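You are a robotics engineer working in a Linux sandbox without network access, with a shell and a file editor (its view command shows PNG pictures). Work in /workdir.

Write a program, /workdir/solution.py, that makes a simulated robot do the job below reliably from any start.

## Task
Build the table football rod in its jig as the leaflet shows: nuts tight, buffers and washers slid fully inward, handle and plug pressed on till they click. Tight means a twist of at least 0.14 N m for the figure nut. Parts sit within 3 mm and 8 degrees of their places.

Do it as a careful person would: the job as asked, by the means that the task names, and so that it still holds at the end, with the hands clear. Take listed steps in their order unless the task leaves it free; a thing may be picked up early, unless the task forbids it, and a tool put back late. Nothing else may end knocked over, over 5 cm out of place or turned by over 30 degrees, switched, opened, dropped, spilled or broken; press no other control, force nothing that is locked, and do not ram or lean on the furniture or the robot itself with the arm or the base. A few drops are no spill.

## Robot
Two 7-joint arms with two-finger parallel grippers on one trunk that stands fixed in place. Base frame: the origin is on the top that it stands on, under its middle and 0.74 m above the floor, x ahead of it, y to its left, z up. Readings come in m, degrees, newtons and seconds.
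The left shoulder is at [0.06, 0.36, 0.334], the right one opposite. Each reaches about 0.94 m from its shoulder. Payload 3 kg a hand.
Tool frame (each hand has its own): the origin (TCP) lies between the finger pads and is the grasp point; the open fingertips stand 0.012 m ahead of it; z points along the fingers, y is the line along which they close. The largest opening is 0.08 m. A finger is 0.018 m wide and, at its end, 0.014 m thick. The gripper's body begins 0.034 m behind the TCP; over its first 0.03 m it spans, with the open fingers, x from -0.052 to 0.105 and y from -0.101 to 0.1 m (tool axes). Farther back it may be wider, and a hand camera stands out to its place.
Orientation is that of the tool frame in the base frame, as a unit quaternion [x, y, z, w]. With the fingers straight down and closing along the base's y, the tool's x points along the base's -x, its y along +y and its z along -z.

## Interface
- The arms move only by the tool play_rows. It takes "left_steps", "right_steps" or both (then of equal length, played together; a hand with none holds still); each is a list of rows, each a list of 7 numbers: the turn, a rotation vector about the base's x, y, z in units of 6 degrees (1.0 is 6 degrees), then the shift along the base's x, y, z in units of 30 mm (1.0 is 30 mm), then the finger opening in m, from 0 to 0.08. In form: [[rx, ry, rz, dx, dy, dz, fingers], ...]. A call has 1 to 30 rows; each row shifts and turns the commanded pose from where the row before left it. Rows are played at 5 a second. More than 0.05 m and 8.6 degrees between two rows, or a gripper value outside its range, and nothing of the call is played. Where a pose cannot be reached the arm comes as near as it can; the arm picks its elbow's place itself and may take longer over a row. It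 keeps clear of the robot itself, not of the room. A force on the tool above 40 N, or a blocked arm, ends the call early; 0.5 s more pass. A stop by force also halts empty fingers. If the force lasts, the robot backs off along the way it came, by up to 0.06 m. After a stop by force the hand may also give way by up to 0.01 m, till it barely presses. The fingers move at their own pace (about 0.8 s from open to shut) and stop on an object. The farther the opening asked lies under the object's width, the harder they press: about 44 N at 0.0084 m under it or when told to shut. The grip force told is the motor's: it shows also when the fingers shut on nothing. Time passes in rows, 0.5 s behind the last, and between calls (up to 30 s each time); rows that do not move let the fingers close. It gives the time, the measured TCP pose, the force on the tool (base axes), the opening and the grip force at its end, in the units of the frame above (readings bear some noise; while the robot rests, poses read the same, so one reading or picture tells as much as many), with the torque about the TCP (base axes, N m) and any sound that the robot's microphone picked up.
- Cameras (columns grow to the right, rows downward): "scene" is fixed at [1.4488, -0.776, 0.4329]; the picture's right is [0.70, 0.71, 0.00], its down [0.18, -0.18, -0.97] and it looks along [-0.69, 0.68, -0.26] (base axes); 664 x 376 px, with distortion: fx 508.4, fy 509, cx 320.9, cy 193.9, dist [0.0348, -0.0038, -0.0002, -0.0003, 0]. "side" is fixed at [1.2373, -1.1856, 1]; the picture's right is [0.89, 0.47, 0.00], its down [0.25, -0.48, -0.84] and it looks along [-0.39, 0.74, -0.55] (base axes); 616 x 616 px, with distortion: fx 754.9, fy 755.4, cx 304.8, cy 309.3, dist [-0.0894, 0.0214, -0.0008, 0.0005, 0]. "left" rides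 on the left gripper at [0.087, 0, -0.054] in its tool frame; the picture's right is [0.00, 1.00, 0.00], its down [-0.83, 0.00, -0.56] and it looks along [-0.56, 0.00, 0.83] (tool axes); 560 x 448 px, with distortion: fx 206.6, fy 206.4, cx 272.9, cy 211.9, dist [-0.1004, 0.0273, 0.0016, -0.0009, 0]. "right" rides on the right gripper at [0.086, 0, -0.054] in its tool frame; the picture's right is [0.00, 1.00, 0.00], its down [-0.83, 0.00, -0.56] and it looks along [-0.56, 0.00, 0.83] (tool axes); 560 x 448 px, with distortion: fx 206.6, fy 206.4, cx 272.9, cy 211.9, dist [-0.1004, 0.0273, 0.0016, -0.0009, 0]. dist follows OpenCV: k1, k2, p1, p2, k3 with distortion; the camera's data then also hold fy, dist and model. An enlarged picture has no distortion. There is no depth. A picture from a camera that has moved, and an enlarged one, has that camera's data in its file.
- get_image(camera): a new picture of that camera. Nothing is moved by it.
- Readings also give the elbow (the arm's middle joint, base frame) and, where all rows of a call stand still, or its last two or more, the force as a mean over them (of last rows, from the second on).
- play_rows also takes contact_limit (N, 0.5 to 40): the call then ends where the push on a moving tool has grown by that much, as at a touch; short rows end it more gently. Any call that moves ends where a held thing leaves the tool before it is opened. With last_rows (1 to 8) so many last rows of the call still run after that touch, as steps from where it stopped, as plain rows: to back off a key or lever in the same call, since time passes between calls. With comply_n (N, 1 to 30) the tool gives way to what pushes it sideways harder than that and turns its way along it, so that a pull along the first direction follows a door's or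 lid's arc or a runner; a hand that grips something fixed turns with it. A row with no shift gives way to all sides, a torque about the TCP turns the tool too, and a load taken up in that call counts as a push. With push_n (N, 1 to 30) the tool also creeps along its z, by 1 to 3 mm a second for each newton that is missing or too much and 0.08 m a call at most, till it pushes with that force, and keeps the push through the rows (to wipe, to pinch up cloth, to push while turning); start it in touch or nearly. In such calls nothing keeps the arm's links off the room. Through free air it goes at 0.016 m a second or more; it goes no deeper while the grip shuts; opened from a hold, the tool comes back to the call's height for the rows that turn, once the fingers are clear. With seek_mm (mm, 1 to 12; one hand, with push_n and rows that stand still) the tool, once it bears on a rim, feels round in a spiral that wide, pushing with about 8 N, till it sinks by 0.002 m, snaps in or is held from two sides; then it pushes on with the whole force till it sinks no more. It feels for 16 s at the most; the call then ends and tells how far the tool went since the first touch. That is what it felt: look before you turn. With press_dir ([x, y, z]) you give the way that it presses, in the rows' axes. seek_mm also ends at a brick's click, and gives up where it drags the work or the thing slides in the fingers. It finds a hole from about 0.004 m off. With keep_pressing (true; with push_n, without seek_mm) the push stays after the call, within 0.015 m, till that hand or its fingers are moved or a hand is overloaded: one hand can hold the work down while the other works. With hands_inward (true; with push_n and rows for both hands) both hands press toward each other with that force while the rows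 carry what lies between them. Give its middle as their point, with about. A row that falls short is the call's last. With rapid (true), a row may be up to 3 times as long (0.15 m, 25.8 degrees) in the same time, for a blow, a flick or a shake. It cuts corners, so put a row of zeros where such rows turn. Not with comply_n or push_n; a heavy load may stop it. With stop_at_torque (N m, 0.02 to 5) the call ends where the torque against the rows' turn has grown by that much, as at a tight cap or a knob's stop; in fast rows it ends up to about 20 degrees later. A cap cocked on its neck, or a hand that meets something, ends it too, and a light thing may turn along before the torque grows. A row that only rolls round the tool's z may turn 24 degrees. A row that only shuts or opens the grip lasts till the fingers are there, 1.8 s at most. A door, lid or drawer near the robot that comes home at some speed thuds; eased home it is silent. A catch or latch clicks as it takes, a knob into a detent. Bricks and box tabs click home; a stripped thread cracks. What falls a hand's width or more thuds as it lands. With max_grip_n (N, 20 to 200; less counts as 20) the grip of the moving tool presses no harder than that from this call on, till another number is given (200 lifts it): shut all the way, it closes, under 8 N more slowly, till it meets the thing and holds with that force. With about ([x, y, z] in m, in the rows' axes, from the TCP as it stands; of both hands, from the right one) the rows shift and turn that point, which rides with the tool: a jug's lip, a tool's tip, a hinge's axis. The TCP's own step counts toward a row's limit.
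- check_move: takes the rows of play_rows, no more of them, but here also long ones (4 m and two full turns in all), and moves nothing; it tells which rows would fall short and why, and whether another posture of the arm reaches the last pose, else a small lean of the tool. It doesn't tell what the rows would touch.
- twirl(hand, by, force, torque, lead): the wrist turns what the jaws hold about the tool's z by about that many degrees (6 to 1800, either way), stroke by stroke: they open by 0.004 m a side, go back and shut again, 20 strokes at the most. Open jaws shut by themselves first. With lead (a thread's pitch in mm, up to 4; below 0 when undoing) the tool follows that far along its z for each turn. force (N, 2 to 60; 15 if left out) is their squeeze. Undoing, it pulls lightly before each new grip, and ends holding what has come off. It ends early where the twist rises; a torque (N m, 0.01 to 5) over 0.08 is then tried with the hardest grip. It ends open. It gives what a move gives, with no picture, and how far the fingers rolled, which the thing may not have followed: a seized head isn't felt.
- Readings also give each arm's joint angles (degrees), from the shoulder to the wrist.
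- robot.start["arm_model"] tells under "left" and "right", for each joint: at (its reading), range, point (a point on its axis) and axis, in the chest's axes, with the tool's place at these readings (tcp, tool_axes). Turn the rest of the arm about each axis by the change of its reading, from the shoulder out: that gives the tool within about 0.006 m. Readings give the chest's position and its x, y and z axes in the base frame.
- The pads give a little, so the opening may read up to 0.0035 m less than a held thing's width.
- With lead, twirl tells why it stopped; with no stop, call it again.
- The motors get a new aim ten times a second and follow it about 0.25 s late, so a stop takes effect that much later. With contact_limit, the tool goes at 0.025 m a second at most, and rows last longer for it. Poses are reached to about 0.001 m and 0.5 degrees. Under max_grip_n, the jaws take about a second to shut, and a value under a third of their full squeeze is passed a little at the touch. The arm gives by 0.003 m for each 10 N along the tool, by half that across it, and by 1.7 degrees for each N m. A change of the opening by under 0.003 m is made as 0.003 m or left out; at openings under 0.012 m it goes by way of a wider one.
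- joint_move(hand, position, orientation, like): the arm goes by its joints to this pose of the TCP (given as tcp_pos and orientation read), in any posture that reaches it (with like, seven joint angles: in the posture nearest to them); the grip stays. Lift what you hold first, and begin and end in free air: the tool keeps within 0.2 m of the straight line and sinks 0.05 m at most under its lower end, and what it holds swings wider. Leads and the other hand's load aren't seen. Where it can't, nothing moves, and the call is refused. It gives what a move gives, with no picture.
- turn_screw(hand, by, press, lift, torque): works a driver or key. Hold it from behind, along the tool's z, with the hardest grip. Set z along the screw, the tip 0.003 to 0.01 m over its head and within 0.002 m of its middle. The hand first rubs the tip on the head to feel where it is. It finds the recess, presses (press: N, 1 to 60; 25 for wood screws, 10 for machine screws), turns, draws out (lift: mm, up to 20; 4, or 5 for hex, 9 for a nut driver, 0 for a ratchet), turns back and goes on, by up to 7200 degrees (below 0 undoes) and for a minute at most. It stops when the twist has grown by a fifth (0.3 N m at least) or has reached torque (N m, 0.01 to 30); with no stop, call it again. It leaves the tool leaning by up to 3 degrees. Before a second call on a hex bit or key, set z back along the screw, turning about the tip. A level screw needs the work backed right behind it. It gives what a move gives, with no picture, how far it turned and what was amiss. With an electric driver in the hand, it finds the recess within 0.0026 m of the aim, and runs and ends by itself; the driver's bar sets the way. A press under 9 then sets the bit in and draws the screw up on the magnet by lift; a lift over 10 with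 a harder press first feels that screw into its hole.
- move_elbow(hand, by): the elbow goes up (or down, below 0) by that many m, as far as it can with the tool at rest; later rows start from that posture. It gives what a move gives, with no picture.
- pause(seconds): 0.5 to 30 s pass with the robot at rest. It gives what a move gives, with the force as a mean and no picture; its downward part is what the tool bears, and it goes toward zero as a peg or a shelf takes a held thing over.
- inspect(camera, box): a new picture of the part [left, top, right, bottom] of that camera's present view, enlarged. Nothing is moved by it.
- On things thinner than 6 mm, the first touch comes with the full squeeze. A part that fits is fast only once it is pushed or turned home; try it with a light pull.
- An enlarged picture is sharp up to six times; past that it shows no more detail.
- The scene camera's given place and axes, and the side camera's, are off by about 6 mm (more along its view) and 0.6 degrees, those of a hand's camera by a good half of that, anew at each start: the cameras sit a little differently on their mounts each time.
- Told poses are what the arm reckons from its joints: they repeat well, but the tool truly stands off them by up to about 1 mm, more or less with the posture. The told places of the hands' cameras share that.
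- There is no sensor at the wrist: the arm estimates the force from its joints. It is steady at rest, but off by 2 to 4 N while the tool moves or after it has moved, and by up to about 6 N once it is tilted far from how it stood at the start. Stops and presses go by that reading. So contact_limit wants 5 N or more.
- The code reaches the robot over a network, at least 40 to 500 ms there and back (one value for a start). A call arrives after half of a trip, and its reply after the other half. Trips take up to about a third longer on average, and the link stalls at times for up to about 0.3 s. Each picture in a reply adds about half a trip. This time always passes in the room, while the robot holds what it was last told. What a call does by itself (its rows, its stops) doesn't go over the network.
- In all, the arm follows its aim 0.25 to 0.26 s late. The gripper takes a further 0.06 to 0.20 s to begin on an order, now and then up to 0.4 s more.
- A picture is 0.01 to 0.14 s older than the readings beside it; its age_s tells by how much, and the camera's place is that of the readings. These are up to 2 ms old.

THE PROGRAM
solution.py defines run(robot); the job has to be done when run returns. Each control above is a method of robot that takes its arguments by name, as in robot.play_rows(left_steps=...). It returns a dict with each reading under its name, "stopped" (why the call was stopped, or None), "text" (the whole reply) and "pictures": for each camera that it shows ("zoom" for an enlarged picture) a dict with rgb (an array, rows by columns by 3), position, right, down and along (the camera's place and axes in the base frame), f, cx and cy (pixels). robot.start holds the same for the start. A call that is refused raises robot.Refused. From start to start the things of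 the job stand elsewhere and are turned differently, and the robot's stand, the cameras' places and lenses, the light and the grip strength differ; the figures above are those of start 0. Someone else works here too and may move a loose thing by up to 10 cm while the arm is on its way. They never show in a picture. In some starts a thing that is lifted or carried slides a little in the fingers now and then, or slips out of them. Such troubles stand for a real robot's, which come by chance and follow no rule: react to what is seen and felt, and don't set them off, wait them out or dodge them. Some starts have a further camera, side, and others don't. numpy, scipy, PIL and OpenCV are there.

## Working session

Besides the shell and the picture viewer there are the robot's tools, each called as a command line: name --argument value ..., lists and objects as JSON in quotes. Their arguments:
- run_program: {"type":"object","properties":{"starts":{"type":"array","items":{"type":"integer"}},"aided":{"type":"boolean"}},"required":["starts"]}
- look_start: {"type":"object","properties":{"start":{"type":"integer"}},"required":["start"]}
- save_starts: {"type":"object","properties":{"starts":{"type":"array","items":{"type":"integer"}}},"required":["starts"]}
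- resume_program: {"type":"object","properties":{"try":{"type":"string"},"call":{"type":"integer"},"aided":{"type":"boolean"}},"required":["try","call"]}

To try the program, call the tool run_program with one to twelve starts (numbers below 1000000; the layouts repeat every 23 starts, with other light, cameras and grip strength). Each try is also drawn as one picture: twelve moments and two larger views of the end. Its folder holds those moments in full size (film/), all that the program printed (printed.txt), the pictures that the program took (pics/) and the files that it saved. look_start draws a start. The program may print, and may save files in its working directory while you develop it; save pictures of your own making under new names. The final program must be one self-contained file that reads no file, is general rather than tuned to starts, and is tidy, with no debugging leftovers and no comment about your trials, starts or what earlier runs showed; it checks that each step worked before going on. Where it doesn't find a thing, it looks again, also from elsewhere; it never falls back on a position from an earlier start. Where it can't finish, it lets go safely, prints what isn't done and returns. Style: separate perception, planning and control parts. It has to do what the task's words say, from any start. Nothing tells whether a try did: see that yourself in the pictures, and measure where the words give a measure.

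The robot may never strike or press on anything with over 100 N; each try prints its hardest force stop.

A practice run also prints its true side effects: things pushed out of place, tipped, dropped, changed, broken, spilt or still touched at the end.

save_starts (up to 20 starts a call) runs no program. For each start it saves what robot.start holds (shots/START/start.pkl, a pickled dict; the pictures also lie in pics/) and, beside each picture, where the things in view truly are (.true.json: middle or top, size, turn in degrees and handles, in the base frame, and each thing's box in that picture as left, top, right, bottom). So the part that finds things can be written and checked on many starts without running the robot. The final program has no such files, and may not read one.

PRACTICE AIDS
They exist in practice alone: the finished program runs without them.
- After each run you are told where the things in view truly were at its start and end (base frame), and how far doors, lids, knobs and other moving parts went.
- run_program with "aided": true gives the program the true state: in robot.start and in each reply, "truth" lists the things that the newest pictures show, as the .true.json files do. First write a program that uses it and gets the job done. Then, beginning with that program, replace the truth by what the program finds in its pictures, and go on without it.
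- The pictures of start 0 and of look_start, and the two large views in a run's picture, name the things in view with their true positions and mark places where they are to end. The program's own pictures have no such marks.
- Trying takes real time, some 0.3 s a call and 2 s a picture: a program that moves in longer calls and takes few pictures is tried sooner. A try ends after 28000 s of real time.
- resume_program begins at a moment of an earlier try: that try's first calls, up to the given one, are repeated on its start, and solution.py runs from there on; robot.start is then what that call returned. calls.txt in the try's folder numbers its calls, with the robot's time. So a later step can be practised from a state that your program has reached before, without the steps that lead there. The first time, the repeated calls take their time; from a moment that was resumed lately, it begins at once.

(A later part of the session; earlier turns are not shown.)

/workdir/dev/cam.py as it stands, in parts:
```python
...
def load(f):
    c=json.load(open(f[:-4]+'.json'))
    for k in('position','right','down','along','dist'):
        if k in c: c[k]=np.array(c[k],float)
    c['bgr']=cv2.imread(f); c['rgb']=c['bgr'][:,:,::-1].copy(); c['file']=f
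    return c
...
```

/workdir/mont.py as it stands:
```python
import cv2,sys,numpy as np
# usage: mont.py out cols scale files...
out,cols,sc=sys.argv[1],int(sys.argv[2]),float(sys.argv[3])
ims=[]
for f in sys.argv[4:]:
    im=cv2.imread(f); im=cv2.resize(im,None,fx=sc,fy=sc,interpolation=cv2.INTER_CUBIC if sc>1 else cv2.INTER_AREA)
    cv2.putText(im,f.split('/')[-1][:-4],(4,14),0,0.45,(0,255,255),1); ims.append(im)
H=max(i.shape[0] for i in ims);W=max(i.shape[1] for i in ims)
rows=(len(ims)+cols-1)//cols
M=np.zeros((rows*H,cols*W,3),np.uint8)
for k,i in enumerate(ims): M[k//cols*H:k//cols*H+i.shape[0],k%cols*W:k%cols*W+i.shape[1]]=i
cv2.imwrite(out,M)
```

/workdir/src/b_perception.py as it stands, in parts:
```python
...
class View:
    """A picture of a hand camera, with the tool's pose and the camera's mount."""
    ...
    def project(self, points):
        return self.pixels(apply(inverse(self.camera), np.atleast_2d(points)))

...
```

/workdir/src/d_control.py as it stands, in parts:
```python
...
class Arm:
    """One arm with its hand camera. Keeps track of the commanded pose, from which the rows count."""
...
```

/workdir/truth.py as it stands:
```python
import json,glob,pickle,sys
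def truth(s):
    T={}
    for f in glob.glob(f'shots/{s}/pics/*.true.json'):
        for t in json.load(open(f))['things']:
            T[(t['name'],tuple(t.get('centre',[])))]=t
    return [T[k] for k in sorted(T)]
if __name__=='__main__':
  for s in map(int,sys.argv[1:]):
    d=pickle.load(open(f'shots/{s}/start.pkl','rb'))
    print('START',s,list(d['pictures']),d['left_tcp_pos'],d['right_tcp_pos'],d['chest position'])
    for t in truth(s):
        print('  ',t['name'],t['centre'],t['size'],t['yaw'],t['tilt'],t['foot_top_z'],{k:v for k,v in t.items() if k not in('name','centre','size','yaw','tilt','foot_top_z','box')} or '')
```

View /workdir/m.png

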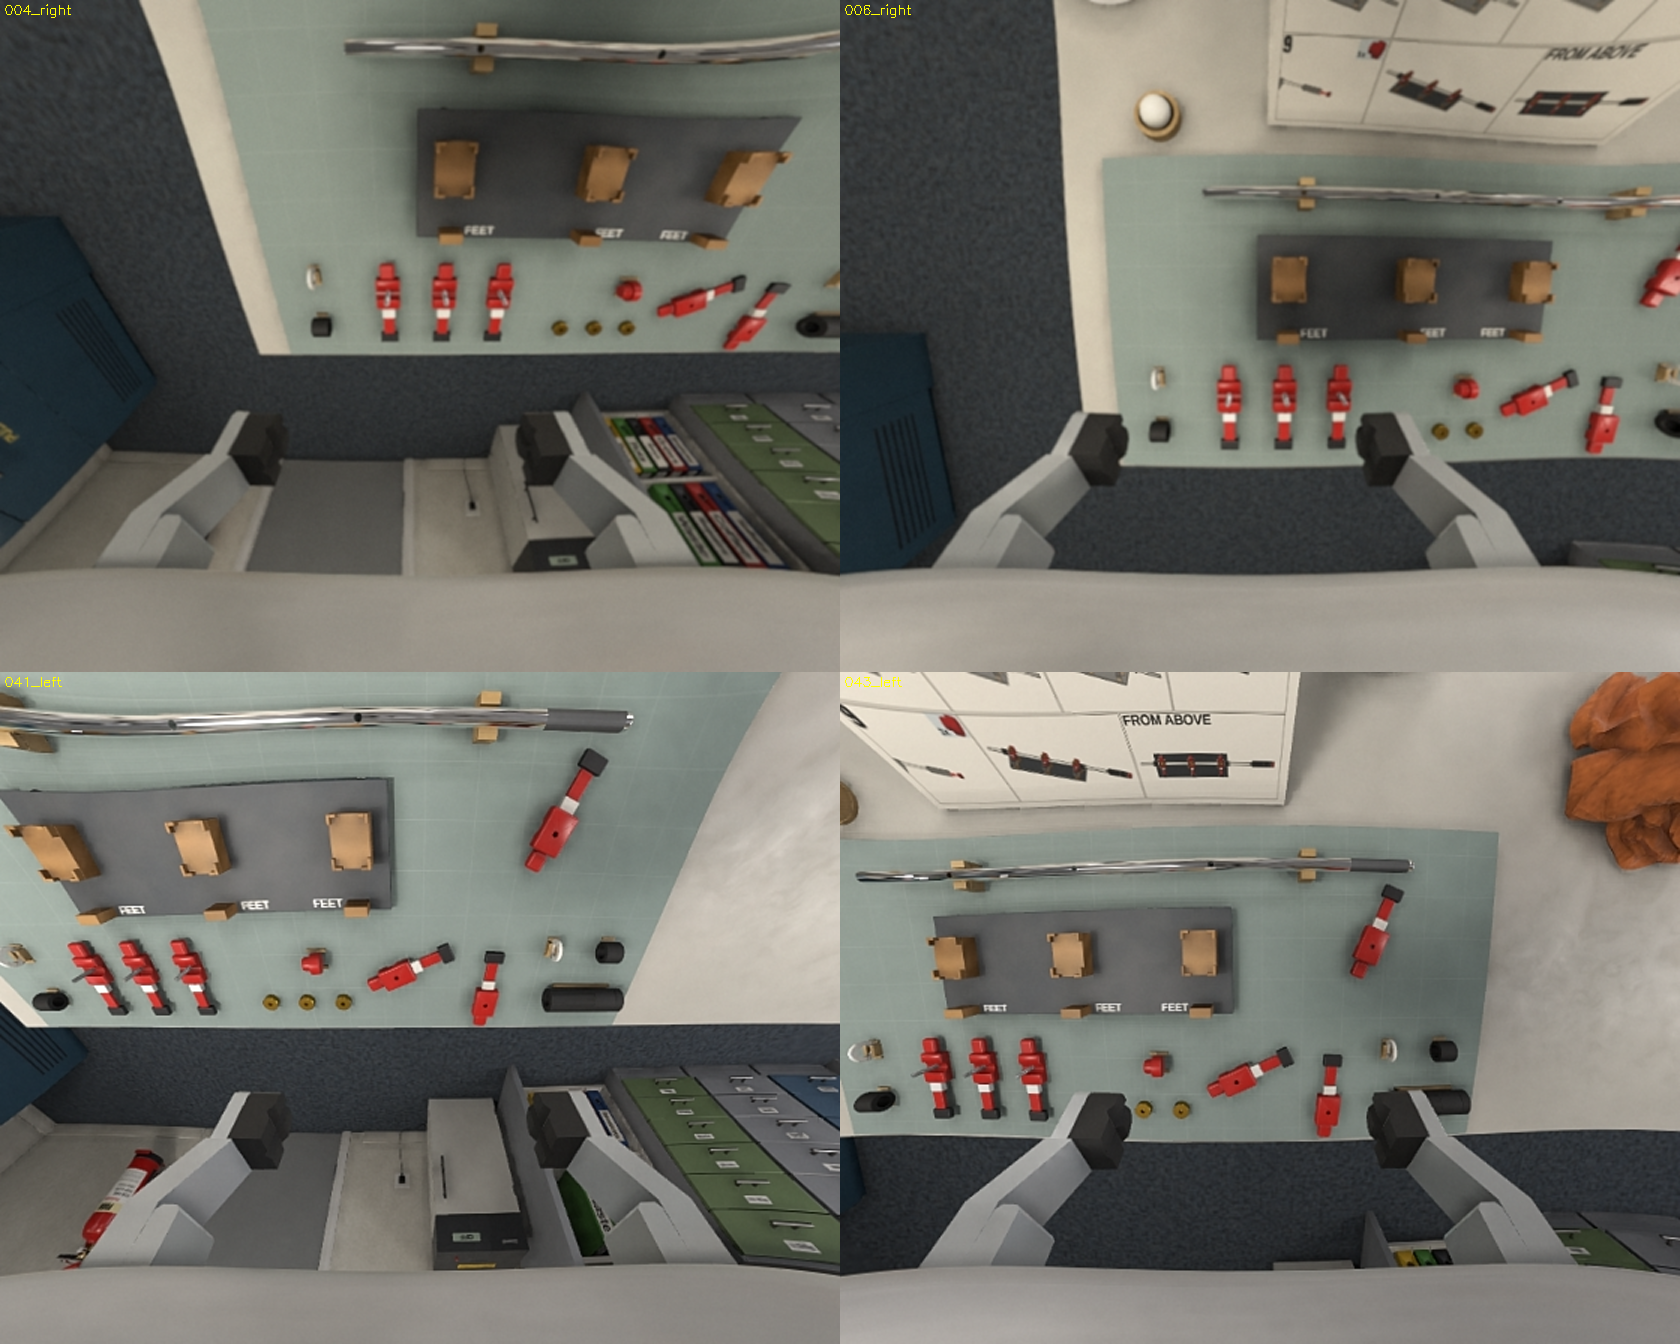

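View /workdir/m2.png

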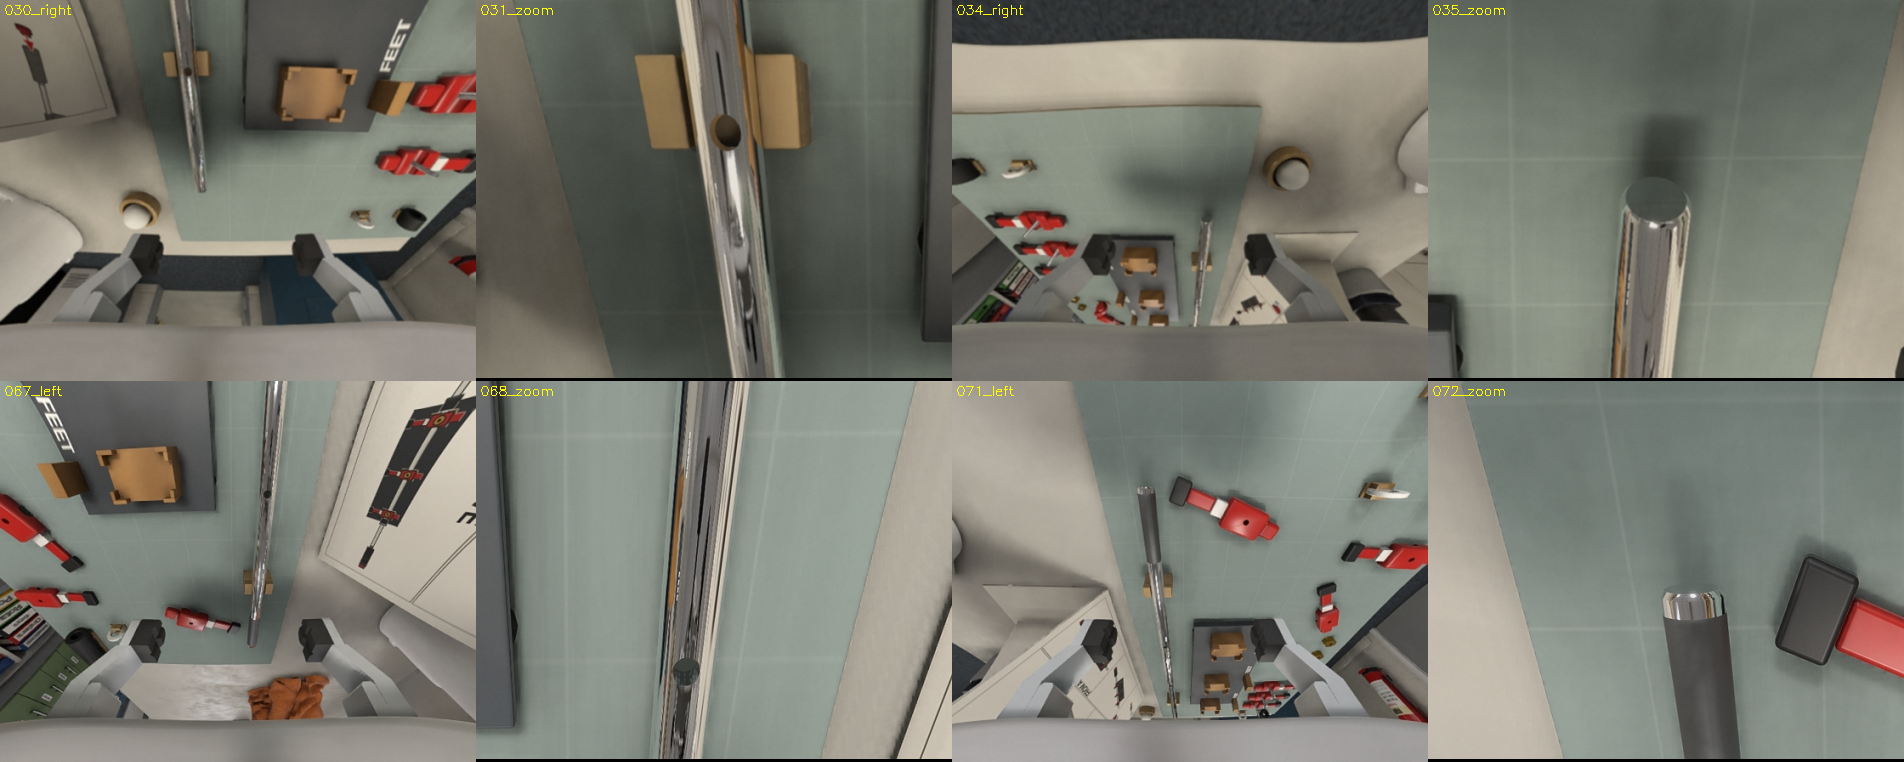

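```bash
cd /workdir; python3 mont.py m.png 6 0.55 $(for s in $(seq 0 23); do echo shots/$s/pics/*left.png; done); python3 - <<'E'
import pickle
for s in range(26):
    d=pickle.load(open(f'shots/{s}/start.pkl','rb')); p=d['pictures']['left']
    print(s,list(d['pictures'])[3:],p['rgb'].shape,round(p['f']),round(d['pictures']['right']['f']),p['dist'],d['left_tcp_pos'],d['right_tcp_pos'])
E
```

```text
0 ['side'] (448, 560, 3) 207 207 [-0.1004  0.0273  0.0016 -0.0009  0.    ] [0.6238, 0.3139, 0.3141] [0.6478, -0.1652, 0.3036]
1 ['side'] (448, 560, 3) 207 207 [-0.1004  0.0273  0.0016 -0.0009  0.    ] [0.4387, 0.3016, 0.3461] [0.6194, -0.0829, 0.3042]
2 ['side'] (448, 560, 3) 207 207 [-0.1004  0.0273  0.0016 -0.0009  0.    ] [0.5653, 0.3342, 0.2693] [0.5099, -0.1698, 0.2848]
3 ['side'] (448, 560, 3) 207 207 [-0.1004  0.0273  0.0016 -0.0009  0.    ] [0.5356, 0.3386, 0.3001] [0.584, -0.1674, 0.2732]
4 ['side'] (448, 560, 3) 207 207 [-0.1004  0.0273  0.0016 -0.0009  0.    ] [0.5871, 0.3667, 0.2616] [0.5954, -0.1635, 0.2512]
5 ['side'] (448, 560, 3) 207 207 [-0.1004  0.0273  0.0016 -0.0009  0.    ] [0.5587, 0.2849, 0.2885] [0.5492, -0.0946, 0.3445]
6 ['side'] (448, 560, 3) 207 207 [-0.1004  0.0273  0.0016 -0.0009  0.    ] [0.5215, 0.4232, 0.2937] [0.5058, -0.1094, 0.3301]
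7 ['side'] (448, 560, 3) 207 207 [-0.1004  0.0273  0.0016 -0.0009  0.    ] [0.5091, 0.2483, 0.3229] [0.6825, -0.1382, 0.2844]
8 ['side'] (448, 560, 3) 207 207 [-0.1004  0.0273  0.0016 -0.0009  0.    ] [0.557, 0.3425, 0.3196] [0.5539, -0.0953, 0.3588]
9 ['side'] (448, 560, 3) 207 207 [-0.1004  0.0273  0.0016 -0.0009  0.    ] [0.5526, 0.3432, 0.2867] [0.6541, -0.0863, 0.2515]
10 ['side'] (448, 560, 3) 207 207 [-0.1004  0.0273  0.0016 -0.0009  0.    ] [0.4898, 0.3447, 0.2684] [0.5496, -0.1081, 0.3088]
11 ['side'] (448, 560, 3) 207 207 [-0.1004  0.0273  0.0016 -0.0009  0.    ] [0.5143, 0.3763, 0.35] [0.4998, -0.1686, 0.2972]
12 ['side'] (448, 560, 3) 207 207 [-0.1004  0.0273  0.0016 -0.0009  0.    ] [0.4503, 0.3314, 0.3041] [0.5868, -0.1797, 0.3012]
13 ['side'] (448, 560, 3) 207 207 [-0.1004  0.0273  0.0016 -0.0009  0.    ] [0.492, 0.2674, 0.2533] [0.5912, -0.1116, 0.3078]
14 ['side'] (448, 560, 3) 207 207 [-0.1004  0.0273  0.0016 -0.0009  0.    ] [0.4879, 0.3004, 0.2602] [0.5439, -0.0846, 0.3589]
15 ['side'] (448, 560, 3) 207 207 [-0.1004  0.0273  0.0016 -0.0009  0.    ] [0.5273, 0.3815, 0.2662] [0.6099, -0.1272, 0.2901]
16 ['side'] (448, 560, 3) 207 207 [-0.1004  0.0273  0.0016 -0.0009  0.    ] [0.4492, 0.3339, 0.3118] [0.5757, -0.1874, 0.2521]
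17 ['side'] (448, 560, 3) 207 207 [-0.1004  0.0273  0.0016 -0.0009  0.    ] [0.5328, 0.2736, 0.3494] [0.681, -0.1476, 0.3207]
18 ['side'] (448, 560, 3) 207 207 [-0.1004  0.0273  0.0016 -0.0009  0.    ] [0.4814, 0.3655, 0.2689] [0.5556, -0.0692, 0.3253]
19 ['side'] (448, 560, 3) 207 207 [-0.1004  0.0273  0.0016 -0.0009  0.    ] [0.5351, 0.3774, 0.2949] [0.6519, -0.1819, 0.3385]
20 ['side'] (448, 560, 3) 207 207 [-0.1004  0.0273  0.0016 -0.0009  0.    ] [0.6088, 0.3445, 0.2937] [0.643, -0.1226, 0.3176]
21 ['side'] (448, 560, 3) 207 207 [-0.1004  0.0273  0.0016 -0.0009  0.    ] [0.5473, 0.2796, 0.3021] [0.6436, -0.1161, 0.3287]
22 ['side'] (448, 560, 3) 207 207 [-0.1004  0.0273  0.0016 -0.0009  0.    ] [0.5846, 0.3138, 0.275] [0.535, -0.0967, 0.3145]
23 ['side'] (448, 560, 3) 207 207 [-0.1004  0.0273  0.0016 -0.0009  0.    ] [0.4768, 0.3533, 0.2729] [0.6501, -0.1741, 0.2827]
24 ['side'] (448, 560, 3) 207 207 [-0.1004  0.0273  0.0016 -0.0009  0.    ] [0.4726, 0.2454, 0.2933] [0.551, -0.0997, 0.2722]
25 ['side'] (448, 560, 3) 207 207 [-0.1004  0.0273  0.0016 -0.0009  0.    ] [0.4528, 0.3283, 0.3309] [0.5627, -0.1371, 0.3059]
```

View /workdir/m.png

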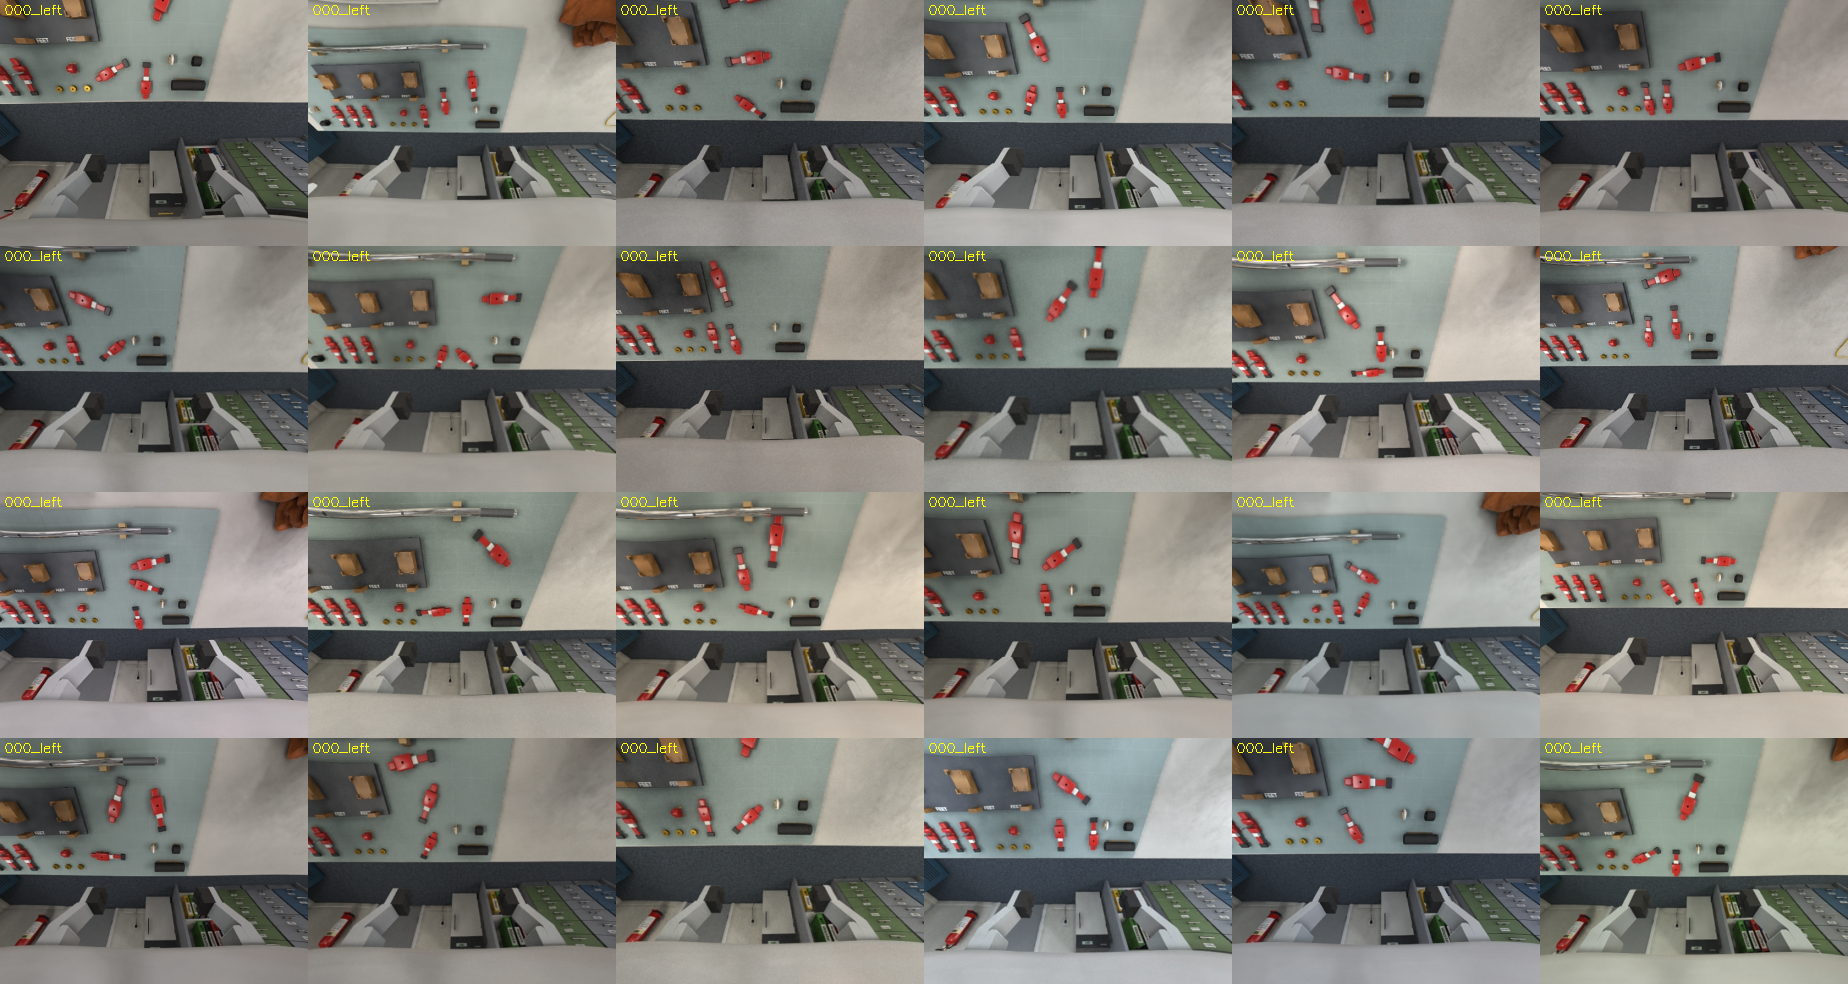

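```bash
cd /workdir; mkdir -p dev; cat > dev/lib.py <<'E'
import glob,sys,os
sys.path.insert(0,'/workdir')
_src=''.join(open(f).read() for f in sorted(glob.glob('/workdir/src/[a-y]_*.py')))+open('/workdir/src/z_debug.py').read()
exec(compile(_src,'/tmp/all.py','exec')); open('/tmp/all.py','w').write(_src)
from truth import truth
def start_view(s,name):
    d=pickle.load(open(f'/workdir/shots/{s}/start.pkl','rb'))
    class Rb: start=d
    a=Arm(Rb,name,dict(d)); return View(d['pictures'][name],a.pose,a.mount,a.gap)
E
cat > dev/col.py <<'E'
from lib import *
pts={'mat':[(.54,-.28,.009),(.56,.03,.009)],'plate':[(.45,.07,.021),(.48,-.08,.021)],'nest':[(.456,.145,.041),(.456,-.155,.041)],'red':[(.59,-.155,.023)],'nut':[(.66,.117,.019),(.66,.017,.019)],
'handle':[(.645,.43,.04)],'buf':[(.645,-.315,.035)],'table':[(.6,.56,0)],'floor':[(.76,.3,0),(.76,-.1,0)],'waist':[(.63,-.155,.023)]}
out={k:[] for k in pts}
for s in range(26):
  for h in('left','right'):
    v=start_view(s,h)
    X,Y=np.meshgrid(np.arange(.3,.7,.004),np.arange(-.4,.5,.004)); P=np.c_[X.ravel(),Y.ravel(),X.ravel()*0+.009]
    q=v.project(P); ok=((q>3)&(q<v.size-4)).all(1); c=v.rgb[q[ok,1].astype(int),q[ok,0].astype(int)].astype(float)+1
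    g=np.log(c[:,1]/c[:,0]); b=c.sum(1); sel=(g>np.percentile(g,60)); mat=np.median(c[sel],0)
    if s<8: print(s,h,mat)
    for k,L in pts.items():
        for p in L:
            if (p[1]>0)!=(h=='left'): continue
            q=v.project(np.array([p]))[0]
            if ((q>3)&(q<v.size-4)).all():
                c=(v.rgb[int(q[1]+.5),int(q[0]+.5)]+1.)/mat; out[k].append([np.log(c[0]/c[1]),np.log(c[1]/c[2]),c.mean()])
for k,a in out.items():
    a=np.array(a); print(k,len(a),*[np.percentile(a[:,i],[5,50,95]) for i in range(3)])
E
cd dev; python3 col.py
```

```text
0 left [121. 131. 123.]
0 right [109. 116. 105.]
1 left [129. 142. 136.]
1 right [140. 151. 138.]
2 left [116. 128. 122.]
2 right [145. 160. 155.]
3 left [134. 149. 143.]
3 right [136. 157. 154.]
4 left [117. 132. 129.]
4 right [143. 160. 158.]
5 left [116. 125. 121.]
5 right [126. 134. 129.]
6 left [117. 129. 127.]
6 right [121. 143. 147.]
7 left [119. 128. 119.]
7 right [124. 130. 119.]
mat 52 [-0.02  0.    0.02] [-0.01  0.    0.01] [0.8  1.06 1.36]
plate 47 [0.03 0.07 0.1 ] [-0.09 -0.06 -0.04] [0.39 0.54 0.66]
nest 44 [0.3  0.34 0.39] [0.23 0.27 0.36] [0.66 0.92 1.09]
red 26 [0.74 1.31 1.64] [-0.    0.05  0.13] [0.48 0.69 1.09]
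nut 52 [0.06 0.31 0.39] [0.09 0.82 1.26] [0.41 0.62 0.98]
handle 26 [0.08 0.11 0.13] [-0.05 -0.02  0.04] [0.34 0.38 0.43]
buf 26 [0.06 0.11 0.13] [-0.05 -0.02  0.01] [0.35 0.43 0.51]
table 26 [0.11 0.12 0.14] [-0.01  0.01  0.02] [1.23 1.34 1.46]
floor 52 [-0.03  0.01  0.04] [-0.15 -0.12 -0.09] [0.37 0.42 0.5 ]
waist 26 [0.07 0.11 0.33] [-0.05 -0.02  0.  ] [1.26 1.7  1.98]
```

```bash
cd /workdir; ls runs/006_start0/pics/*zoom.png | wc -l; python3 mont.py m.png 6 0.56 $(ls runs/006_start0/pics/*zoom.png | head -30)
```

```text
44
```

View /workdir/m.png

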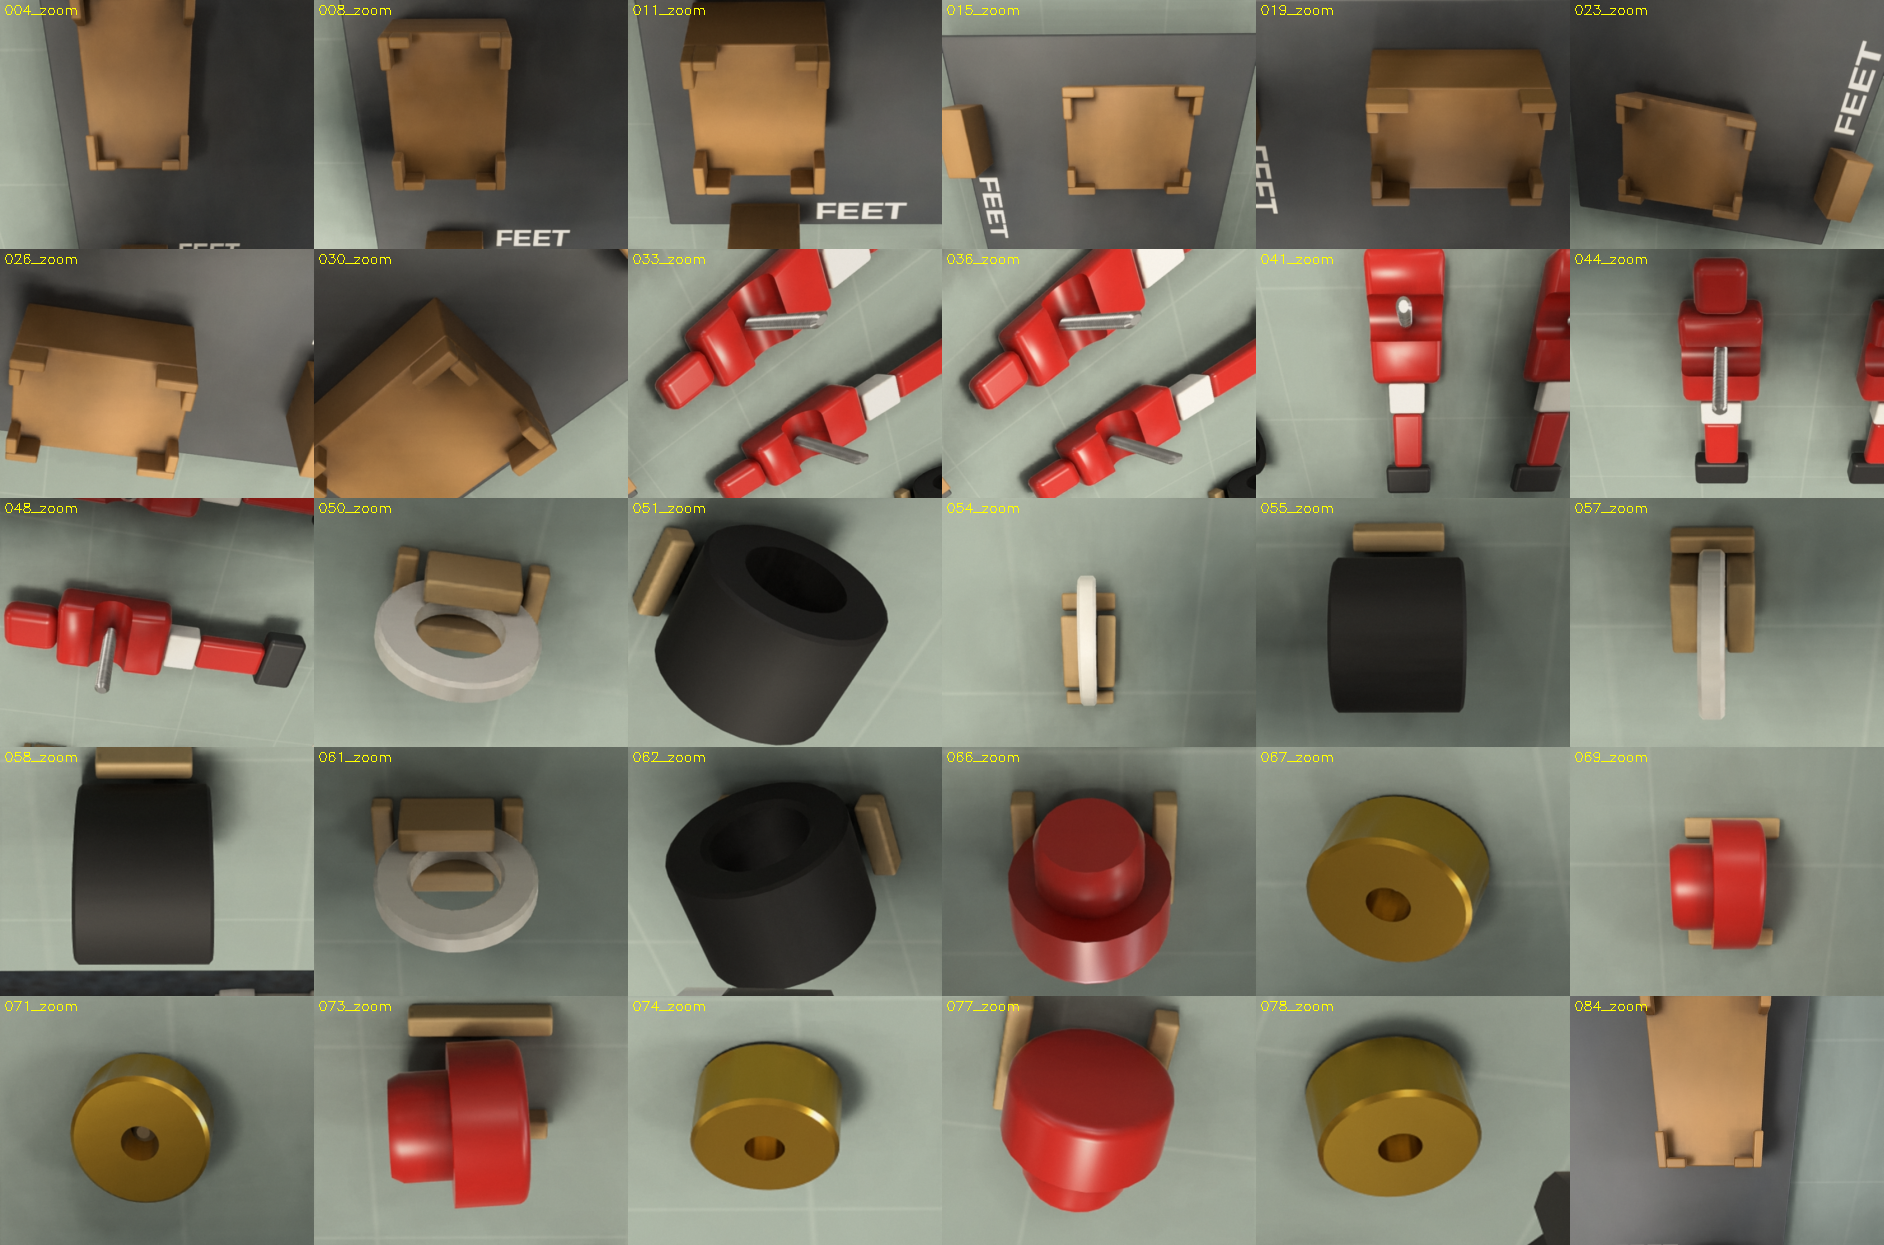

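```bash
cd /workdir; python3 mont.py m.png 4 0.85 $(ls runs/006_start0/pics/*zoom.png | tail -12)
```

```text
(no output)
```

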